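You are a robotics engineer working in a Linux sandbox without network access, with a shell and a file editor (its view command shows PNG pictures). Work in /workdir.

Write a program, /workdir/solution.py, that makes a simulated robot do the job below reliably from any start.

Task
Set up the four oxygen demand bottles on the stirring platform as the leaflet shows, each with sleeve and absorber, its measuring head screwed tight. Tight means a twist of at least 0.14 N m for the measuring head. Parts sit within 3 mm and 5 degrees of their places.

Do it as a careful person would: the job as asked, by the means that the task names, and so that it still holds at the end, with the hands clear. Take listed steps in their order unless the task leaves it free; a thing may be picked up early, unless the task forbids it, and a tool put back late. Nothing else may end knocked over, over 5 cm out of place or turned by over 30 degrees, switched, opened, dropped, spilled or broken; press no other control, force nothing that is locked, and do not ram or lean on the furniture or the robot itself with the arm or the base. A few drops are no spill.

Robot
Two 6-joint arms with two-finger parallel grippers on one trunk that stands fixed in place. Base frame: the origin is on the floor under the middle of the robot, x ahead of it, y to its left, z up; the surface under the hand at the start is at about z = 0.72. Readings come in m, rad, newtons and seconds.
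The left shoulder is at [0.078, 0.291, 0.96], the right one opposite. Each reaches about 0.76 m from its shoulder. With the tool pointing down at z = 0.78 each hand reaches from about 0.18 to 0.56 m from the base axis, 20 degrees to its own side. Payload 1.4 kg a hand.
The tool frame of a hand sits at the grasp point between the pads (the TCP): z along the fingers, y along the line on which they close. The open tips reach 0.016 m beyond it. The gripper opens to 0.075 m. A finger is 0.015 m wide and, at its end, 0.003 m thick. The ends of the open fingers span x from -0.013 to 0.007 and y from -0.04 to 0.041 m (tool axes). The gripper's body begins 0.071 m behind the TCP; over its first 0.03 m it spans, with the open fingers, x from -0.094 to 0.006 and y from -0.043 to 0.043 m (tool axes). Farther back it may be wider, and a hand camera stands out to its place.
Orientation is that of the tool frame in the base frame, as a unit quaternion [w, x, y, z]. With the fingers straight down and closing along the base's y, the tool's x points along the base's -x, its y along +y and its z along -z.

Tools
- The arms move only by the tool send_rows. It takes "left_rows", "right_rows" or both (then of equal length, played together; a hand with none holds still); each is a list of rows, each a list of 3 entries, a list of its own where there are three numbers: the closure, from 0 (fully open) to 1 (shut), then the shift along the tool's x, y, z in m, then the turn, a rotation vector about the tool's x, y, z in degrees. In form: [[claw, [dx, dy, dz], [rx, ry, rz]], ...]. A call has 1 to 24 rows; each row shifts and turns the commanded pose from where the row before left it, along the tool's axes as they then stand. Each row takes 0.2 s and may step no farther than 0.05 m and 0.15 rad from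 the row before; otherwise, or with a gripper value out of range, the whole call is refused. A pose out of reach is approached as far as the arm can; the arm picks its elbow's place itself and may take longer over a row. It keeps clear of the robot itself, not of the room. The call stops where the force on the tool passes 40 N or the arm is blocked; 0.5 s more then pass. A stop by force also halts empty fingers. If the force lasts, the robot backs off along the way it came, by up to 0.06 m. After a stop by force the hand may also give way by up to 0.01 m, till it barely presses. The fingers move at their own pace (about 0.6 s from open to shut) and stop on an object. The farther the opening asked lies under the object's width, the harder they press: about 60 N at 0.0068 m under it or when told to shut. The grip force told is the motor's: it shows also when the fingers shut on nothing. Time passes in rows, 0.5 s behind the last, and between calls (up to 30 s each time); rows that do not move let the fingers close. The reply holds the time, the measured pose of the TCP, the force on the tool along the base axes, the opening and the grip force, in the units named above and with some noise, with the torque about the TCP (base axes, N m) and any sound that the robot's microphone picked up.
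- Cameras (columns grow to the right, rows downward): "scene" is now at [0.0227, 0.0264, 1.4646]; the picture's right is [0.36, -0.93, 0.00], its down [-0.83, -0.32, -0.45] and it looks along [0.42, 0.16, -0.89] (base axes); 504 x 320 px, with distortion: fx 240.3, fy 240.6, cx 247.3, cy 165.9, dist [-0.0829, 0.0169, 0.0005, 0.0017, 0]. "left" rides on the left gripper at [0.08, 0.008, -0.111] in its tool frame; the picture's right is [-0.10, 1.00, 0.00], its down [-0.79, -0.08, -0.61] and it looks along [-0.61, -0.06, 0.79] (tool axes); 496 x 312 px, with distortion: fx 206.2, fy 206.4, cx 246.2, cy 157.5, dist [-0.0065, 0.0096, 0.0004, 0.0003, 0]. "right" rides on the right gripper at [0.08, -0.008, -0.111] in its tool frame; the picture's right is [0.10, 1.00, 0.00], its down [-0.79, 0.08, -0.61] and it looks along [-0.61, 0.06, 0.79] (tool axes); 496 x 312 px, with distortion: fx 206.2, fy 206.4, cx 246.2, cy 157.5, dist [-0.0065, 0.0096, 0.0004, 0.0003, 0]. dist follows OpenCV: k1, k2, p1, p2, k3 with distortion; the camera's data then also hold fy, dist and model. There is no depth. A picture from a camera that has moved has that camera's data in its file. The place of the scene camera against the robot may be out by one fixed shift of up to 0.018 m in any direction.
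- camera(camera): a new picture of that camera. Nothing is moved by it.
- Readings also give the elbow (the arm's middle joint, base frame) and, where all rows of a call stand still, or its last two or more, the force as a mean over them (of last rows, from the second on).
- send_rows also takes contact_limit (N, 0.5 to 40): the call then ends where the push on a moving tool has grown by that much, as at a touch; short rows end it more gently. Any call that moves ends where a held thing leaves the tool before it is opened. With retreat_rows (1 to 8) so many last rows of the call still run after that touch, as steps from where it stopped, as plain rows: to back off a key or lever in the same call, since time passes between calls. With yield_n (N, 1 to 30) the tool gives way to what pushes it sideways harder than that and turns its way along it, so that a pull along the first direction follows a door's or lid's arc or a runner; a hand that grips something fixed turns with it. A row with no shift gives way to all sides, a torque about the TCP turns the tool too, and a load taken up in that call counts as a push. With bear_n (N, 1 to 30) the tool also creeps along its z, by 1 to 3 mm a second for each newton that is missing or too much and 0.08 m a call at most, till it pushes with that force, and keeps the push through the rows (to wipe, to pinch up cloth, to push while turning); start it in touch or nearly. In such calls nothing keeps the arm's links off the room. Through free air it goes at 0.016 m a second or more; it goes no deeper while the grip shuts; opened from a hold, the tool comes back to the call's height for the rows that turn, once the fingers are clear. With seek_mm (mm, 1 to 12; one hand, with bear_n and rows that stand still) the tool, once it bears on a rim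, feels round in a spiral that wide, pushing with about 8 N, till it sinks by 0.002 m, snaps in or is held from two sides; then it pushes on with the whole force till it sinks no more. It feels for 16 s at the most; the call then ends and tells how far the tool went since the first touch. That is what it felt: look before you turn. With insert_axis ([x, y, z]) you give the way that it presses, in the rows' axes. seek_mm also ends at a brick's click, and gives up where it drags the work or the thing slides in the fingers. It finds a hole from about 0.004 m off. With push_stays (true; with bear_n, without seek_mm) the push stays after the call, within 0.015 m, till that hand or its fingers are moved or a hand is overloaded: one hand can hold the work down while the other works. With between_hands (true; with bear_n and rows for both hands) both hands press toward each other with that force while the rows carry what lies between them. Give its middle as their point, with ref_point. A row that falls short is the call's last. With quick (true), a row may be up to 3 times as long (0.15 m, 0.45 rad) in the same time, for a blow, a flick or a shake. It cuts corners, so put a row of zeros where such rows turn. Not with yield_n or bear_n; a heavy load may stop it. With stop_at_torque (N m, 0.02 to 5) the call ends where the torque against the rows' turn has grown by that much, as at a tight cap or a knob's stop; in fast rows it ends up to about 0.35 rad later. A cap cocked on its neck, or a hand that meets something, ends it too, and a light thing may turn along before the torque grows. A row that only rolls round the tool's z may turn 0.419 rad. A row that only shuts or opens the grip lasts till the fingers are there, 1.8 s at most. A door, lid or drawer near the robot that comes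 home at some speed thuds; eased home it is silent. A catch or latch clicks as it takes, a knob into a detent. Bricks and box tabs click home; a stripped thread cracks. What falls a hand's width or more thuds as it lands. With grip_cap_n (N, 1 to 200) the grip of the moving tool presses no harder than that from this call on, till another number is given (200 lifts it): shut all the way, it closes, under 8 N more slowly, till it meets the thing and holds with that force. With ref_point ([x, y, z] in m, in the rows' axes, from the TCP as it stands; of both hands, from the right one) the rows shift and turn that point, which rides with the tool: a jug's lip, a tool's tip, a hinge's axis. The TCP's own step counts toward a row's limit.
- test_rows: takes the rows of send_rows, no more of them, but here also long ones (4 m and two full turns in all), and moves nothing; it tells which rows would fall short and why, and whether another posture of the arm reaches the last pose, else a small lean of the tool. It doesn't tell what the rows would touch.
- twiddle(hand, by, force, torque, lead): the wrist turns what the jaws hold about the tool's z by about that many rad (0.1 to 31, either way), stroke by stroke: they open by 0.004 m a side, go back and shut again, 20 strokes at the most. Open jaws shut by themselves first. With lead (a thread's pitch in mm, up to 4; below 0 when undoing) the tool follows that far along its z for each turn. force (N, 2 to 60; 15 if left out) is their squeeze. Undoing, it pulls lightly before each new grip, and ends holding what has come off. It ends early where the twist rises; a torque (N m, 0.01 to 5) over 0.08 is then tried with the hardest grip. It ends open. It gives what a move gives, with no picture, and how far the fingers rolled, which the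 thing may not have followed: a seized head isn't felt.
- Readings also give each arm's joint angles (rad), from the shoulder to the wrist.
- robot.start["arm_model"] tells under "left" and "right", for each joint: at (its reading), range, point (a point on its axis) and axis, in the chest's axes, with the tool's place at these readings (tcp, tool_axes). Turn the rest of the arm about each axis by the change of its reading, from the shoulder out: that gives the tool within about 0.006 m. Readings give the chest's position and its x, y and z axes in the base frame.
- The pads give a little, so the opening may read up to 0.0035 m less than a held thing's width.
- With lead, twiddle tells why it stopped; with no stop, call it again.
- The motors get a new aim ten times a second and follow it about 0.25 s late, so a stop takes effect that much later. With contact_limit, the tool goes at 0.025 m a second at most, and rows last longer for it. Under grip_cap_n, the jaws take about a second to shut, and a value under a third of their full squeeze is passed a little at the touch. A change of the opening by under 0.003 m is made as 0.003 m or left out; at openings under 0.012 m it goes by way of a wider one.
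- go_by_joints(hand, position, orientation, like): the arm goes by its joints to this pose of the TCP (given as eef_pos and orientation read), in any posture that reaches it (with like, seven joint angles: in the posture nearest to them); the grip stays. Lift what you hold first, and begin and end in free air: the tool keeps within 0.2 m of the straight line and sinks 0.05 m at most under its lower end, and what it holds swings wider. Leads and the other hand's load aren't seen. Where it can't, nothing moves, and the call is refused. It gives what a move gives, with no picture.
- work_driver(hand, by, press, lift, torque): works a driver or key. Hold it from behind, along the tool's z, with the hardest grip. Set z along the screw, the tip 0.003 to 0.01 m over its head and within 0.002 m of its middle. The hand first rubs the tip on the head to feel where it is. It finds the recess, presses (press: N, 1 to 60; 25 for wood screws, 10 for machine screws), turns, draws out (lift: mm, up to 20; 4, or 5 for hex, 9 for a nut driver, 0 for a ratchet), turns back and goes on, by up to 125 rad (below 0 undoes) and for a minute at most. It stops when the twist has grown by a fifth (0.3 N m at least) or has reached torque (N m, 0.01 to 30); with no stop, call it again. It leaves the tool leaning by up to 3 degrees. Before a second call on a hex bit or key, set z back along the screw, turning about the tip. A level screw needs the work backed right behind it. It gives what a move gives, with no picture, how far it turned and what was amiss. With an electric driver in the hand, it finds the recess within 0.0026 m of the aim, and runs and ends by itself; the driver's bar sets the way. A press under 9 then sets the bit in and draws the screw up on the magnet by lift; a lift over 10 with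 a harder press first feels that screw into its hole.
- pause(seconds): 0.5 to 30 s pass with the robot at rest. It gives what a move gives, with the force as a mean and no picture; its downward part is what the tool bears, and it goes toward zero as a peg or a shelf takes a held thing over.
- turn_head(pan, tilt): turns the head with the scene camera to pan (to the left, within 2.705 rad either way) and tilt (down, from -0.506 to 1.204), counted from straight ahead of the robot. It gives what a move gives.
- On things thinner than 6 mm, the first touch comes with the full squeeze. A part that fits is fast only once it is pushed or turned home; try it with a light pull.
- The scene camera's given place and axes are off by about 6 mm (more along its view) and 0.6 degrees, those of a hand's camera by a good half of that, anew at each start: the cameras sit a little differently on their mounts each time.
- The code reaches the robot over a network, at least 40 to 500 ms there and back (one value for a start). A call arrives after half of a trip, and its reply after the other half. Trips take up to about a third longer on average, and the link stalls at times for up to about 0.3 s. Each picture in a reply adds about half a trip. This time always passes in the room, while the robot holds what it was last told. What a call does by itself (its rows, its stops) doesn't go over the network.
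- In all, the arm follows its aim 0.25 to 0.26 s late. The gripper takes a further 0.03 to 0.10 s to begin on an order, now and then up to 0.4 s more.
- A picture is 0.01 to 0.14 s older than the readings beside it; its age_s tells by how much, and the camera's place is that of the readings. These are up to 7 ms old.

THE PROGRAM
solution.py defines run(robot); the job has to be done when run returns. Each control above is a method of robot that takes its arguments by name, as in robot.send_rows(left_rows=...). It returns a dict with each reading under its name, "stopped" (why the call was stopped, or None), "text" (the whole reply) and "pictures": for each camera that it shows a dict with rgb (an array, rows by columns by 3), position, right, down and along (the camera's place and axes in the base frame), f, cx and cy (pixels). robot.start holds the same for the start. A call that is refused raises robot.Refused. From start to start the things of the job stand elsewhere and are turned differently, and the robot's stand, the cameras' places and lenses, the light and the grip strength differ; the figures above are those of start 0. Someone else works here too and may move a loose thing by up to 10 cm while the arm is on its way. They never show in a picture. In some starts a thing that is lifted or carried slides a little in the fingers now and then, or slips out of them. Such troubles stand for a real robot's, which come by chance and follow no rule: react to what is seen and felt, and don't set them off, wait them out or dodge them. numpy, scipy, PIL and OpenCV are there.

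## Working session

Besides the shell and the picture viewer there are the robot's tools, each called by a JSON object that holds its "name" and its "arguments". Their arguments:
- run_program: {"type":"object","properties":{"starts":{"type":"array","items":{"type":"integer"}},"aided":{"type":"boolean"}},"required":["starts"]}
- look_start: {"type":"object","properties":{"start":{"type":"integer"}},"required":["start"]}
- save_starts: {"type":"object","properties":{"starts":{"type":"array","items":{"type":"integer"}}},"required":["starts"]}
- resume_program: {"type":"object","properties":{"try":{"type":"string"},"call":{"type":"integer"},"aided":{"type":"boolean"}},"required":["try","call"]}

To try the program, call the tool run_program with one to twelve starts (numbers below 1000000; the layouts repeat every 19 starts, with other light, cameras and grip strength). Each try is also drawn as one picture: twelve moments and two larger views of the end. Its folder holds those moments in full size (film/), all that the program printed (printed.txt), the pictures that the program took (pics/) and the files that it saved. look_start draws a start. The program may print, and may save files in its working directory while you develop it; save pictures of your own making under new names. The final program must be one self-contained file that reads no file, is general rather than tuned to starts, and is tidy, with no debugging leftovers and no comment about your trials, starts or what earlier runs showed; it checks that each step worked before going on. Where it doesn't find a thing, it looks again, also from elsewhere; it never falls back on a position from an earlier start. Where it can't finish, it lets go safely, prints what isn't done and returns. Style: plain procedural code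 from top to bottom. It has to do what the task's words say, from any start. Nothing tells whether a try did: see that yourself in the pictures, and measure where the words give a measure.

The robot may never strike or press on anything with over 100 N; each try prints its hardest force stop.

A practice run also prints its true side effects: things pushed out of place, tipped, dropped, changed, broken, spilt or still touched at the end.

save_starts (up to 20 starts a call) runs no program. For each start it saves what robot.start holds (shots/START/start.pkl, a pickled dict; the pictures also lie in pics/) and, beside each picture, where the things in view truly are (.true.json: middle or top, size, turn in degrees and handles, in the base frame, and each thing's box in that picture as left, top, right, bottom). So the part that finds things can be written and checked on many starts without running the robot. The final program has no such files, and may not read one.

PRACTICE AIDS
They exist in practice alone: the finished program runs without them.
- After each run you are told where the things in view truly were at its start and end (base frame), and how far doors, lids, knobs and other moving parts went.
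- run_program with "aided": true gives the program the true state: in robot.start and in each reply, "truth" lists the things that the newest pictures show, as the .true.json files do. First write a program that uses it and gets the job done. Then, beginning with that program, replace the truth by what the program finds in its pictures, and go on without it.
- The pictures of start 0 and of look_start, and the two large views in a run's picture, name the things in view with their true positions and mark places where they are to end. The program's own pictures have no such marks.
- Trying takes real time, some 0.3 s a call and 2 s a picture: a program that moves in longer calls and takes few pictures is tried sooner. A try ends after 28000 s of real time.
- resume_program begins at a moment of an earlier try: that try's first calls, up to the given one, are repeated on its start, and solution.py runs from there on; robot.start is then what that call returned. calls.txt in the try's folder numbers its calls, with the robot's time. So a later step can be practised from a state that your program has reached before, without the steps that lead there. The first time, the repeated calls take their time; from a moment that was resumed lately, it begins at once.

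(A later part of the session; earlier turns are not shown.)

```bash
cd /workdir && ls && cat lib0.py lib1.py
```

```text
ba.pkl
crop.py
e1.py
e2.py
e3.py
e4.py
finger.pkl
kin.py
lay.py
lib0.py
lib1.py
pics
reg.pkl
runs
shots
solution.py
start0
t1.py
t2.py
t3.py
t4.py
t5.py
t6.py
t7.py
t8.py
t9.py
truth3.py
v
vis0.py
import numpy as np, pickle, time
import cv2
from scipy.spatial.transform import Rotation as Rot
np.set_printoptions(precision=4,suppress=True,linewidth=200)
SIDE={'left':1.0,'right':-1.0}
def rv(v): return Rot.from_rotvec(np.asarray(v,float)).as_matrix()
def vr(R): return Rot.from_matrix(R).as_rotvec()
def rz(a): return rv([0,0,a])
def ry(a): return rv([0,a,0])
def rx(a): return rv([a,0,0])
DOWN=np.diag([-1.0,1.0,-1.0])
def tool(az,tilt): return rz(az)@ry(-tilt)@DOWN
def quat(q): return Rot.from_quat([q[1],q[2],q[3],q[0]]).as_matrix()
def toquat(R):
    q=Rot.from_matrix(R).as_quat(); return [q[3],q[0],q[1],q[2]]
def base(h): return np.array([0.06,0.3*SIDE[h],0.96])
def ik(h,P,A):
    w5=P-0.1663*A[:,2]-0.044*A[:,0]-base(h)
    psi=np.arctan2(w5[1],w5[0]); B=rz(-psi)@A; z=B[:,2]
    phi=np.arctan2(-z[2],z[0]); 
    if phi<-np.pi/2: phi+=2*np.pi
    dl=np.arcsin(np.clip(z[1],-1,1))
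    C=(ry(phi)@rz(dl)@ry(np.pi/2)).T@B
    roll=np.arctan2(C[1,0],C[0,0])
    r=np.hypot(w5[0],w5[1])-0.02-0.074*np.cos(phi); u=w5[2]+0.074*np.sin(phi)
    d=np.hypot(r,u); l1,l2,off=0.264,0.25224,0.24017
    c=(d*d-l1*l1-l2*l2)/(2*l1*l2)
    bend=np.arccos(np.clip(c,-1,1))
    q1=np.arctan2(r,u)-np.arctan2(l2*np.sin(bend),l1+l2*np.cos(bend))
    q3=bend+off; q4=phi-q1-q3+np.pi/2
    s=SIDE[h]
    return np.array([-s*psi,q1,0,q3,q4,np.pi/2+s*dl,-s*roll]), l1+l2-d
S={}
def note(r):
    S['r']=r; S['log'].append({k:v for k,v in r.items() if k not in('pictures','arm_model')}); return r
def init(robot):
    S['robot']=robot; S['log']=[]; S['pics']=[]; note(robot.start)
    S['claw']={h:0.0 for h in SIDE}
    S['cmd']={h:pose(h) for h in SIDE}
def pose(h,r=None):
    r=r or S['r']; return np.array(r[h+'_eef_pos']),quat(r[h+'_orientation'])
def snap(cam,tag=''):
    r=note(S['robot'].camera(camera=cam)); p=dict(r['pictures'][cam]); p['cam']=cam;p['tag']=tag;p['read']=S['log'][-1]; S['pics'].append(p); return p
def save(): pickle.dump({'log':S['log'],'pics':S['pics'],'start':S['robot'].start},open('data.pkl','wb'))
def rows_to(h,P0,A0,P,A,step=0.03,astep=0.1,n=None):
    w=vr(A0.T@A)
    n=n or max(1,int(np.ceil(max(np.linalg.norm(P-P0)/step,np.linalg.norm(w)/astep))))
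    rows=[];Ac=A0
    for i in range(n):
        rows.append([S['claw'][h],(Ac.T@(P-P0)/n).tolist(),np.degrees(w/n).tolist()]); Ac=Ac@rv(w/n)
    return rows
def show(h,tag=''):
    r=S['r'];P,A=pose(h);Pc,Ac=S['cmd'][h]
    print(tag,h,'t',r['time_s'],'P',P,'cmd-P mm',((Pc-P)*1000).round(1),'deg',np.degrees(vr(Ac@A.T)).round(1),'F',r[h+'_ft_force'],'T',r[h+'_wrist_torque'],'op',r[h+'_opening'],r[h+'_grasp_force'],r['stopped'])
def go(h,P,A,step=0.03,astep=0.1,**kw):
    P=np.array(P,float)
    rows=rows_to(h,*S['cmd'][h],P,A,step,astep)
    for i in range(0,len(rows),24):
        r=note(S['robot'].send_rows(**{h+'_rows':rows[i:i+24]},**kw))
        if r['stopped']: print('STOP',r['stopped']);break
    S['cmd'][h]=(P,A)
    return r
def fk(h,q):
    s=SIDE[h];R=rz(-s*q[0]);p=base(h)+R@[0.02,0,0]
    R=R@ry(q[1]);p=p+R@[0,0,0.264];R=R@ry(q[3]-np.pi/2);p=p+R@[0.245,0,0.06]
    R=R@ry(q[4]);p=p+R@[0.074,0,0];R=R@rz(s*(q[5]-np.pi/2))@ry(np.pi/2)@rz(-s*q[6])
    return p+R@[0.044,0,0.1663],R
J=[0,1,3,4,5,6]
CAL={'left':np.r_[np.radians([-0.4,0.1,0.1,-0.4,-2.1,3.5]),.0016,-.0002,-.004,.0012,.0076,-.0023],
     'right':np.r_[np.radians([-0.2,0.1,0.1,-2.4,-0.6,-0.6]),.0015,.0002,-.0028,-.0085,-.0006,.0014]}
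FRIC=np.radians([0.25,0.6,0,0.35,0.3,0.3,0.3])
def to_true(h,q):
    c=CAL[h];q=np.array(q,float);q[J]+=c[:6];P,A=fk(h,q);return P+A@c[6:9]+c[9:12],A
def to_read(h,P,A):
    c=CAL[h];q,m=ik(h,P-A@c[6:9]-c[9:12],A);q[J]-=c[:6];return q
def joints(h):
    r=S['m'];return ik(h,np.array(r[h+'_eef_pos']),fk(h,r[h+'_joint angles'])[1])[0]
def here(h): return to_true(h,joints(h))
def note(r):
    S['r']=r
    if 'time_s' in r: S['m']=r
    S['log'].append({k:v for k,v in r.items() if k not in('pictures','arm_model')})
    ex=[l for l in r['text'].split('\n') if not any(l.startswith(k) for k in ['time_s','left_','right_','chest','head pan','taken']) and 'allow a turn' not in l and 'bottle' not in l]
    if ex: print('   >>',ex)
    return r
def send(h,poses,**kw):
    rows=[]
    for P,A in poses: rows+=rows_to(h,*S['cmd'][h],P,A,0.045,0.14); S['cmd'][h]=(P,A)
    for i in range(0,len(rows),24):
        r=note(S['robot'].send_rows(**{h+'_rows':rows[i:i+24]},**kw))
        if r['stopped']: print('STOP',r['stopped']);break
    return r
def line(h,P,A,step=0.025,astep=0.08,**kw):
    P0,A0=here(h);w=vr(A0.T@A);P=np.array(P,float);n=max(1,int(np.ceil(max(np.linalg.norm(P-P0)/step,np.linalg.norm(w)/astep))))
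    qs=[joints(h)]+[to_read(h,P0+(P-P0)*i/n,A0@rv(w*i/n)) for i in range(1,n+1)]
    out=[]
    for a,b in zip(qs,qs[1:]): out.append(fk(h,b+FRIC*np.clip((b-a)*n/0.004,-1,1)))
    return send(h,out,**kw)
def settle(h,P,A,tol=0.0008,tolz=0.0012,n=6):
    es=[]
    for i in range(n):
        Pm,Am=here(h);e=P-Pm;es.append((e*1e3).round(1).tolist())
        if np.hypot(e[0],e[1])<tol and abs(e[2])<tolz or i==n-1: break
        Pc,Ac=S['cmd'][h];send(h,[(Pc+e,rv(0.5*vr(A@Am.T))@Ac)])
    print('   settle',es)
def st(h,tag):
    r=S['m'];P,A=here(h)
    print(tag,h,'call',len(S['log'])-1,'t',r['time_s'],'P',P,'F',r[h+'_ft_force'],'T',r[h+'_wrist_torque'],'op',r[h+'_opening'],r[h+'_grasp_force'])
def claw(h,c,**kw):
    S['claw'][h]=c;note(S['robot'].send_rows(**{h+'_rows':[[c,[0,0,0],[0,0,0]]]},**kw))
def azim(h,p): b=base(h); return np.arctan2(p[1]-b[1],p[0]-b[0])
def tr(near,rad=0.07,cam='scene'):
    snap(cam)
    for t in S['r'].get('truth',[]):
        if np.hypot(t['centre'][0]-near[0],t['centre'][1]-near[1])<rad or 'plat' in t['name']: print('     T',t['name'][-7:],t['centre'],'yaw',t['yaw'],'tilt',t['tilt'],t['foot_top_z'],{k:v for k,v in t.items() if k not in('name','centre','yaw','tilt','size','foot_top_z')})
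UP=np.array([0,0,1.])
def tcp_for(p,ztip,tilt,az):
    A=tool(az,tilt);c=np.array([0.0067*np.sin(tilt)-0.002*np.cos(tilt),0,0.012])
    low=0.016*np.cos(tilt)+0.0067*np.sin(tilt)
    P=np.array([p[0],p[1],0])-A@c;P[2]=ztip+low;return P,A
def transfer(h,src,ztip,dst,dz,tilt,pre,depth,zs=0.95,cap=30,opn=0.0):
    tilt=np.radians(tilt);P,A=tcp_for(src,ztip,tilt,azim(h,src));S['claw'][h]=opn
    line(h,[P[0],P[1],zs],A);line(h,P+UP*0.03,A);settle(h,P+UP*0.03,A,0.002,0.002);snap(h,'prepick')
    line(h,P,A,0.01);settle(h,P,A);snap(h,'atpick');claw(h,1,grip_cap_n=cap);st(h,'grip')
    line(h,P+UP*0.035,A,0.008);line(h,[P[0],P[1],zs],A);st(h,'lift');snap(h,'held')
    P,A=tcp_for(dst,ztip+dz,tilt,azim(h,dst))
    line(h,[P[0],P[1],zs],A);line(h,P+UP*pre,A,0.015);settle(h,P+UP*pre,A);snap(h,'preplace');tr(dst);st(h,'pre')
    for d in depth:
        line(h,P+UP*d,A,0.004);st(h,f'down{d} err {((here(h)[0]-P-UP*d)*1e3).round(1)}')
    snap(h,'placed');tr(dst)
    return P,A
```

```bash
cd /workdir && cat vis0.py e4.py truth3.py crop.py lay.py
```

```text
import numpy as np, cv2
from lib0 import rv,vr,rz,ry,rx
def cam_pose(p):
    R=np.array([p['right'],p['down'],p['along']],float).T
    u,_,v=np.linalg.svd(R); return np.array(p['position'],float),u@v
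def project(p,X):
    z=np.maximum(X[...,2],1e-3); x=X[...,0]/z; y=X[...,1]/z
    k1,k2,p1,p2,k3=p['dist']; r2=np.minimum(x*x+y*y,3.0); g=1+r2*(k1+r2*(k2+r2*k3))
    return np.stack([p['f']*(x*g+2*p1*x*y+p2*(r2+2*x*x))+p['cx'],p['fy']*(y*g+p1*(r2+2*y*y)+2*p2*x*y)+p['cy']],-1)
def rays(p,uv):
    K=np.array([[p['f'],0,p['cx']],[0,p['fy'],p['cy']],[0,0,1]])
    n=cv2.undistortPoints(np.asarray(uv,float).reshape(-1,1,2),K,np.array(p['dist'],float)).reshape(-1,2)
    return np.hstack([n,np.ones((len(n),1))])
def blocked(prof,X,C):
    a=prof[:-1];b=prof[1:];d=b-a
    nr,nz=d[:,1],-d[:,0]; c=nr*a[:,0]+nz*a[:,1]
    D=C-X
    e=c-nz*X[:,2:3]; f=-nz*D[:,2:3]
    A=nr**2*(D[:,:2]**2).sum(1)[:,None]-f*f
    B=nr**2*(D[:,:2]*X[:,:2]).sum(1)[:,None]-e*f
    Cc=nr**2*(X[:,:2]**2).sum(1)[:,None]-e*e
    disc=B*B-A*Cc; flat=np.abs(nr)<1e-9
    ok=(disc>=0)|flat; s=np.sqrt(np.maximum(disc,0))*~flat; A=np.where(np.abs(A)<1e-30,1e-30,A)
    hit=np.zeros(len(X),bool)
    for sg in(-1,1):
        t=(-B+sg*s)/A
        r=np.hypot(X[:,0:1]+t*D[:,0:1],X[:,1:2]+t*D[:,1:2]); z=X[:,2:3]+t*D[:,2:3]
        u=((r-a[:,0])*d[:,0]+(z-a[:,1])*d[:,1])/(d**2).sum(1)
        on=np.abs(nr*r+nz*z-c)<1e-5*np.hypot(nr,nz)
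        hit|=(ok&on&(t>1e-4)&(t<1)&(u>=0)&(u<=1)).any(1)
    return hit
def outline(prof,creases,C,step):
    """returns s (profile coordinate), phi, point, tangent, outward dir, is-silhouette"""
    a=prof[:-1];d=prof[1:]-a;L=np.hypot(*d.T);n=np.stack([d[:,1],-d[:,0]],1)/L[:,None]
    dist=np.hypot(C[0],C[1]);ph0=np.arctan2(C[1],C[0]);out=[]
    for i in range(len(a)):
        if n[i,0]>0.05:
            cs=(a[i,0]-n[i,1]*(C[2]-a[i,1])/n[i,0])/dist
            if abs(cs)<1:
                k=max(1,int(round(L[i]*dist/np.linalg.norm(C-[0,0,a[i,1]])/step)));u=(np.arange(k)+.5)/k
                for sg in(-1,1):
                    out.append(np.column_stack([i+u,np.full(k,ph0+sg*np.arccos(cs)),np.tile([*n[i],0,1],(k,1))]))
        if i>0 and a[i,0]>0:
            k=max(12,int(2*np.pi*a[i,0]/step));ph=(np.arange(k)+.5)*2*np.pi/k
            v=np.stack([dist*np.cos(ph)-a[i,0],np.full(k,C[2]-a[i,1])],1)
            f0=v@n[i-1]>0;f1=v@n[i]>0;convex=d[i-1,0]*d[i,1]-d[i-1,1]*d[i,0]>0
            sil=(f0!=f1)&convex;use=sil|(f0&f1&(i in creases));m=n[i-1]+n[i];m/=np.linalg.norm(m)
            out.append(np.column_stack([np.full(k,i),ph+ph0,np.tile([*m,1],(k,1)),sil])[use])
    o=np.vstack(out);s,ph=o[:,0],o[:,1];X=surf(prof,s,ph)
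    cs,sn=np.cos(ph),np.sin(ph);N=np.stack([o[:,2]*cs,o[:,2]*sn,o[:,3]],1)
    T=np.where(o[:,4:5]>0,np.stack([-sn,cs,0*cs],1),np.stack([-o[:,3]*cs,-o[:,3]*sn,o[:,2]],1))
    k=~blocked(prof,X+N*1e-4,C)
    return s[k],ph[k],X[k],T[k],N[k],o[k,5]>0
def surf(prof,s,ph):
    i=np.arange(len(prof));r=np.interp(s,i,prof[:,0]);return np.stack([r*np.cos(ph),r*np.sin(ph),np.interp(s,i,prof[:,1])],1)
PROF={
'bottle':np.array([[0,0],[26,0],[28,2],[28,83],[26.5,91],[22,99],[16.5,104.5],[15,107],[15,112],[16,112.5],[16,122],[15,125],[11,125],[11,100],[0,100]])/1000,
'sleeve':np.array([[0,0],[7.5,0],[10,3],[10,34],[15,34],[15,36.5],[10,36.5],[10,46],[7.3,46],[6.5,45],[6.5,4],[0,4]])/1000,
'capsule':np.array([[0,0],[6,0],[6,49.5],[5.5,50],[0,50]])/1000,
'head':np.array([[0,0],[22,0],[23,1],[23,18],[26,18.2],[26,50],[23,54],[0,54]])/1000,
'ring':np.array([[29.5,0],[35,0],[35,12],[29.5,12],[29.5,0]])/1000}
CRE={'bottle':[11,12],'sleeve':[5,6,7,8],'capsule':[],'head':[4],'ring':[1,2,3]}
def sample(img,uv):
    sh=uv.shape[:-1]; m=uv.reshape(-1,2).astype(np.float32); n=len(m); pad=(-n)%256
    m=np.vstack([m,np.zeros((pad,2),np.float32)]).reshape(-1,256,2)
    o=cv2.remap(img,m,None,cv2.INTER_LINEAR,borderMode=cv2.BORDER_REPLICATE)
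    return o.reshape(n+pad,-1)[:n].reshape(sh+img.shape[2:])
def edges(img,uv,nrm,L,sign=0):
    ts=np.arange(-L-1.5,L+1.6,0.5); tan=nrm[:,::-1]*[1,-1]
    pr=sum(sample(img,uv[:,None]+ts[None,:,None]*nrm[:,None]+k*tan[:,None]) for k in(-0.8,0,0.8))/3
    g=pr[:,2:]-pr[:,:-2]; g=(g[:,:-2]+2*g[:,1:-1]+g[:,2:])/4; ts=ts[2:-2]
    m=np.sqrt((g*g).sum(-1))
    if sign: m=m*(g.sum(-1)*sign>0)
    pk=(m[:,1:-1]>=m[:,:-2])&(m[:,1:-1]>m[:,2:])
    sc=pk*np.sqrt(m[:,1:-1])*np.exp(-0.5*(ts[1:-1]/L)**2)
    j=sc.argmax(1)+1; i=np.arange(len(uv)); a,b,c=m[i,j-1],m[i,j],m[i,j+1]
    return ts[j]+0.25*(a-c)/np.minimum(a-2*b+c,-1e-6),b*(sc.max(1)>0)
from lib0 import SIDE
FINGER=np.array([[6.7,18.4,-39.3],[6.7,11.4,-22.3],[6.7,7,-11.4],[6.7,2.46,14.9],[6.7,0,15.6],[-4.1,0,16.7],[-17.9,0,1.7],[-44.5,0,-40.3]])/1000
def mount(h,c=np.zeros(6)):
    s=-SIDE[h]; R=np.array([[0.0975*s,0.9952,0],[-0.7872,0.0771*s,-0.6119],[-0.609,0.0597*s,0.7909]]).T
    u,_,v=np.linalg.svd(R); return np.array([0.0803,-0.0077*s,-0.1108])+c[:3]/1000,u@v@rv(c[3:]/100)
def finger_mask(p,mt,op):
    m=np.zeros(p['rgb'].shape[:2],np.uint8)
    F=np.vstack([[[-0.06,0.025,-0.085],[0.0067,0.025,-0.075],[0.0067,0.025,-0.052]],FINGER,[[-0.07,0,-0.075]]])
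    polys=[F*[1,s,1]+[0,s*op/2,0] for s in(-1,1)]
    polys.append(np.array([[0.007,-0.05,-0.072],[0.007,0.05,-0.072],[0.0,0.05,-0.13],[0.0,-0.05,-0.13]]))
    polys.append(np.array([[0.007,-op/2-0.02,-0.062],[0.007,op/2+0.02,-0.062],[0.007,op/2+0.02,-0.08],[0.007,-op/2-0.02,-0.08]]))
    for X in polys: cv2.fillPoly(m,[np.round(project(p,(X-mt[0])@mt[1])).astype(np.int32)],1)
    return cv2.dilate(m,np.ones((5,5),np.uint8))
def classes(p,mask=None):
    im=cv2.GaussianBlur(p['rgb'].astype(np.float32),(0,0),0.7)+4
    l=np.log(im); u=l[...,0]-l[...,1]; v=l[...,2]-l[...,1]; y=l.mean(2)
    ok=(y>np.log(60))&(y<np.log(225))
    if mask is not None: ok&=mask==0
    u=u-np.median(u[ok]); v=v-np.median(v[ok]); y=y-np.median(y[ok])
    return u,v,y
def ramp(x,a,b): return np.clip((x-a)/(b-a),0,1).astype(np.float32)
def maps(p,mask=None):
    u,v,y=classes(p,mask)
    return {'sleeve':ramp(u,0.3,0.7),'bottle':ramp(u,0.03,0.2)*ramp(y,-0.2,-0.6),'head':ramp(y,0.05,0.35),'capsule':ramp(y,0.05,0.35),'ring':ramp(u,-0.3,-0.05)*0.5+ramp(y,0.0,0.35)}
def scene_points(p,objs,t,R,mask,px=2.5):
    """outline samples of all objects"""
    out=[];H,W=p['rgb'].shape[:2]
    for j,(k,c) in enumerate(objs):
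        z=(c+[0,0,PROF[k][:,1].max()/2]-t)@R
        u=project(p,z)
        if z[2]<0.04 or u[0]<-80 or u[0]>W+80 or u[1]<-80 or u[1]>H+80: continue
        s,ph,X,T,N,sil=outline(PROF[k],CRE[k],t-c,px*z[2]/p['f']); X=X+c
        uv=project(p,(X-t)@R);n=(project(p,(X+T*1e-4-t)@R)-uv)[:,::-1]*[1,-1];n/=np.linalg.norm(n,axis=1)[:,None]+1e-12
        n*=np.sign(((project(p,(X+N*1e-4-t)@R)-uv)*n).sum(1))[:,None]
        ok=(uv>3).all(1)&(uv<[W-4,H-4]).all(1)&(((X-t)@R)[:,2]>0.03)
        if mask is not None: ok&=sample(mask,uv)[:,]==0 if sample(mask,uv).ndim==1 else sample(mask,uv)[:,0]==0
        for j2,(k2,c2) in enumerate(objs):
            if j2!=j and ok.any():
                d=(c-t)/np.linalg.norm(c-t);e=c2+[0,0,.05]-t
                if np.linalg.norm(e-d*(e@d))<0.2: ok&=~blocked(PROF[k2],X-c2,t-c2)
        if ok.sum()>3: out.append(dict(j=j,k=k,s=s[ok],ph=ph[ok],X=X[ok],uv=uv[ok],n=n[ok],sil=sil[ok]))
    return out
def run(robot):
    init(robot)
    go('right',[0.15,-0.58,1.0],tool(-0.8,0))
    ring=[np.array([0.521,0.054,0.748])+rz(np.radians(-91))@[x*0.088,0,0] for x in(-1.5,-.5,.5,1.5)]
    h='left';R=ring[1]
    P,A=transfer(h,[0.476,0.333],0.72+0.107,R,0.028,30,0.025,[0.012,0.005,0.0],zs=0.98)
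    claw(h,0.3);line(h,P+UP*0.05,A,0.01);tr(R)
    P,A=transfer(h,[0.363,0.016],0.72+0.039,R,0.028+0.125-0.034,30,0.04,[0.028,0.015,0.005,0.0],zs=0.96,cap=20,opn=0.3)
    claw(h,0.5);line(h,P+UP*0.04,A,0.01);tr(R);snap(h,'after')
    P,A=transfer(h,[0.400,-0.059],0.777-0.012,R,0.748+0.137-0.727,30,0.006,[-0.004,-0.012,-0.025,-0.035],zs=0.98,cap=15,opn=0.5)
    claw(h,0.6);line(h,P+UP*0.0,A,0.01);tr(R);snap(h,'after')
    line(h,P+UP*0.05,A);go('left',[0.15,0.58,1.0],tool(0.8,0));S['claw'][h]=0
    h='right'
    P,A=transfer(h,[0.396,-0.297],0.72+0.027,R,0.028+0.125,42,0.035,[0.015,0.005,0.0,-0.004],zs=0.99,cap=40)
    save()
import json,numpy as np
KIND={'oxygen demand bottle':'bottle','rubber sleeve':'sleeve','absorber capsule':'capsule','measuring head':'head','stirring platform':'platform'}
def truth(s):
    th={}
    for c in ['scene','left','right']:
        for t in json.load(open(f'/workdir/shots/{s}/pics/000_{c}.true.json'))['things']: th[(t['name'],tuple(t['centre']))]=t
    o=[];pl=None
    for (n,c),t in th.items():
        if KIND[n]=='platform': pl=(np.array([c[0],c[1],0.75]),np.radians(t['yaw']))
        else: o.append((KIND[n],np.array([c[0],c[1],t['foot_top_z'][0]])))
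    return o,pl
import pickle,cv2,numpy as np
def crop(p,x0,y0,x1,y1,k=6,g=0.75,grid=True):
    im=(255*(p['rgb'][y0:y1,x0:x1,::-1]/255.)**g).astype(np.uint8)
    im=cv2.resize(im,None,fx=k,fy=k,interpolation=cv2.INTER_CUBIC)
    if grid:
        for x in range((x0+9)//10*10,x1,10):
            u=int((x-x0+.5)*k); cv2.line(im,(u,0),(u,6),(0,255,255),1); 
            if x%20==0: cv2.putText(im,str(x),(u-12,18),0,0.4,(0,255,255),1)
        for y in range((y0+9)//10*10,y1,10):
            v=int((y-y0+.5)*k); cv2.line(im,(0,v),(6,v),(0,255,255),1); cv2.putText(im,str(y),(8,v+4),0,0.4,(0,255,255),1)
    return im
def hs(l):
    H=max(i.shape[0] for i in l); return np.hstack([np.pad(i,((0,H-i.shape[0]),(0,4),(0,0))) for i in l])
def vs(l):
    W=max(i.shape[1] for i in l); return np.vstack([np.pad(i,((0,4),(0,W-i.shape[1]),(0,0))) for i in l])
import json,pickle,numpy as np
for s in range(19):
    th={}
    for c in ['scene','left','right']:
        for t in json.load(open(f'shots/{s}/pics/000_{c}.true.json'))['things']:
            th[(t['name'],tuple(t['centre']))]=t
    d=pickle.load(open(f'shots/{s}/start.pkl','rb'))
    print('START',s,d['left_eef_pos'],d['right_eef_pos'],d['head pan, tilt'],d['chest position'])
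    by={}
    for (n,c),t in th.items(): by.setdefault(n,[]).append(t)
    for n,l in by.items():
        print('  ',n,l[0]['size'],l[0]['foot_top_z'],' '.join(f"({t['centre'][0]:.3f},{t['centre'][1]:.3f}"+(f",y{t['yaw']:.0f}" if 'plat' in n else '')+(f",t{t['tilt']}" if t['tilt'] else '')+")" for t in l))
```

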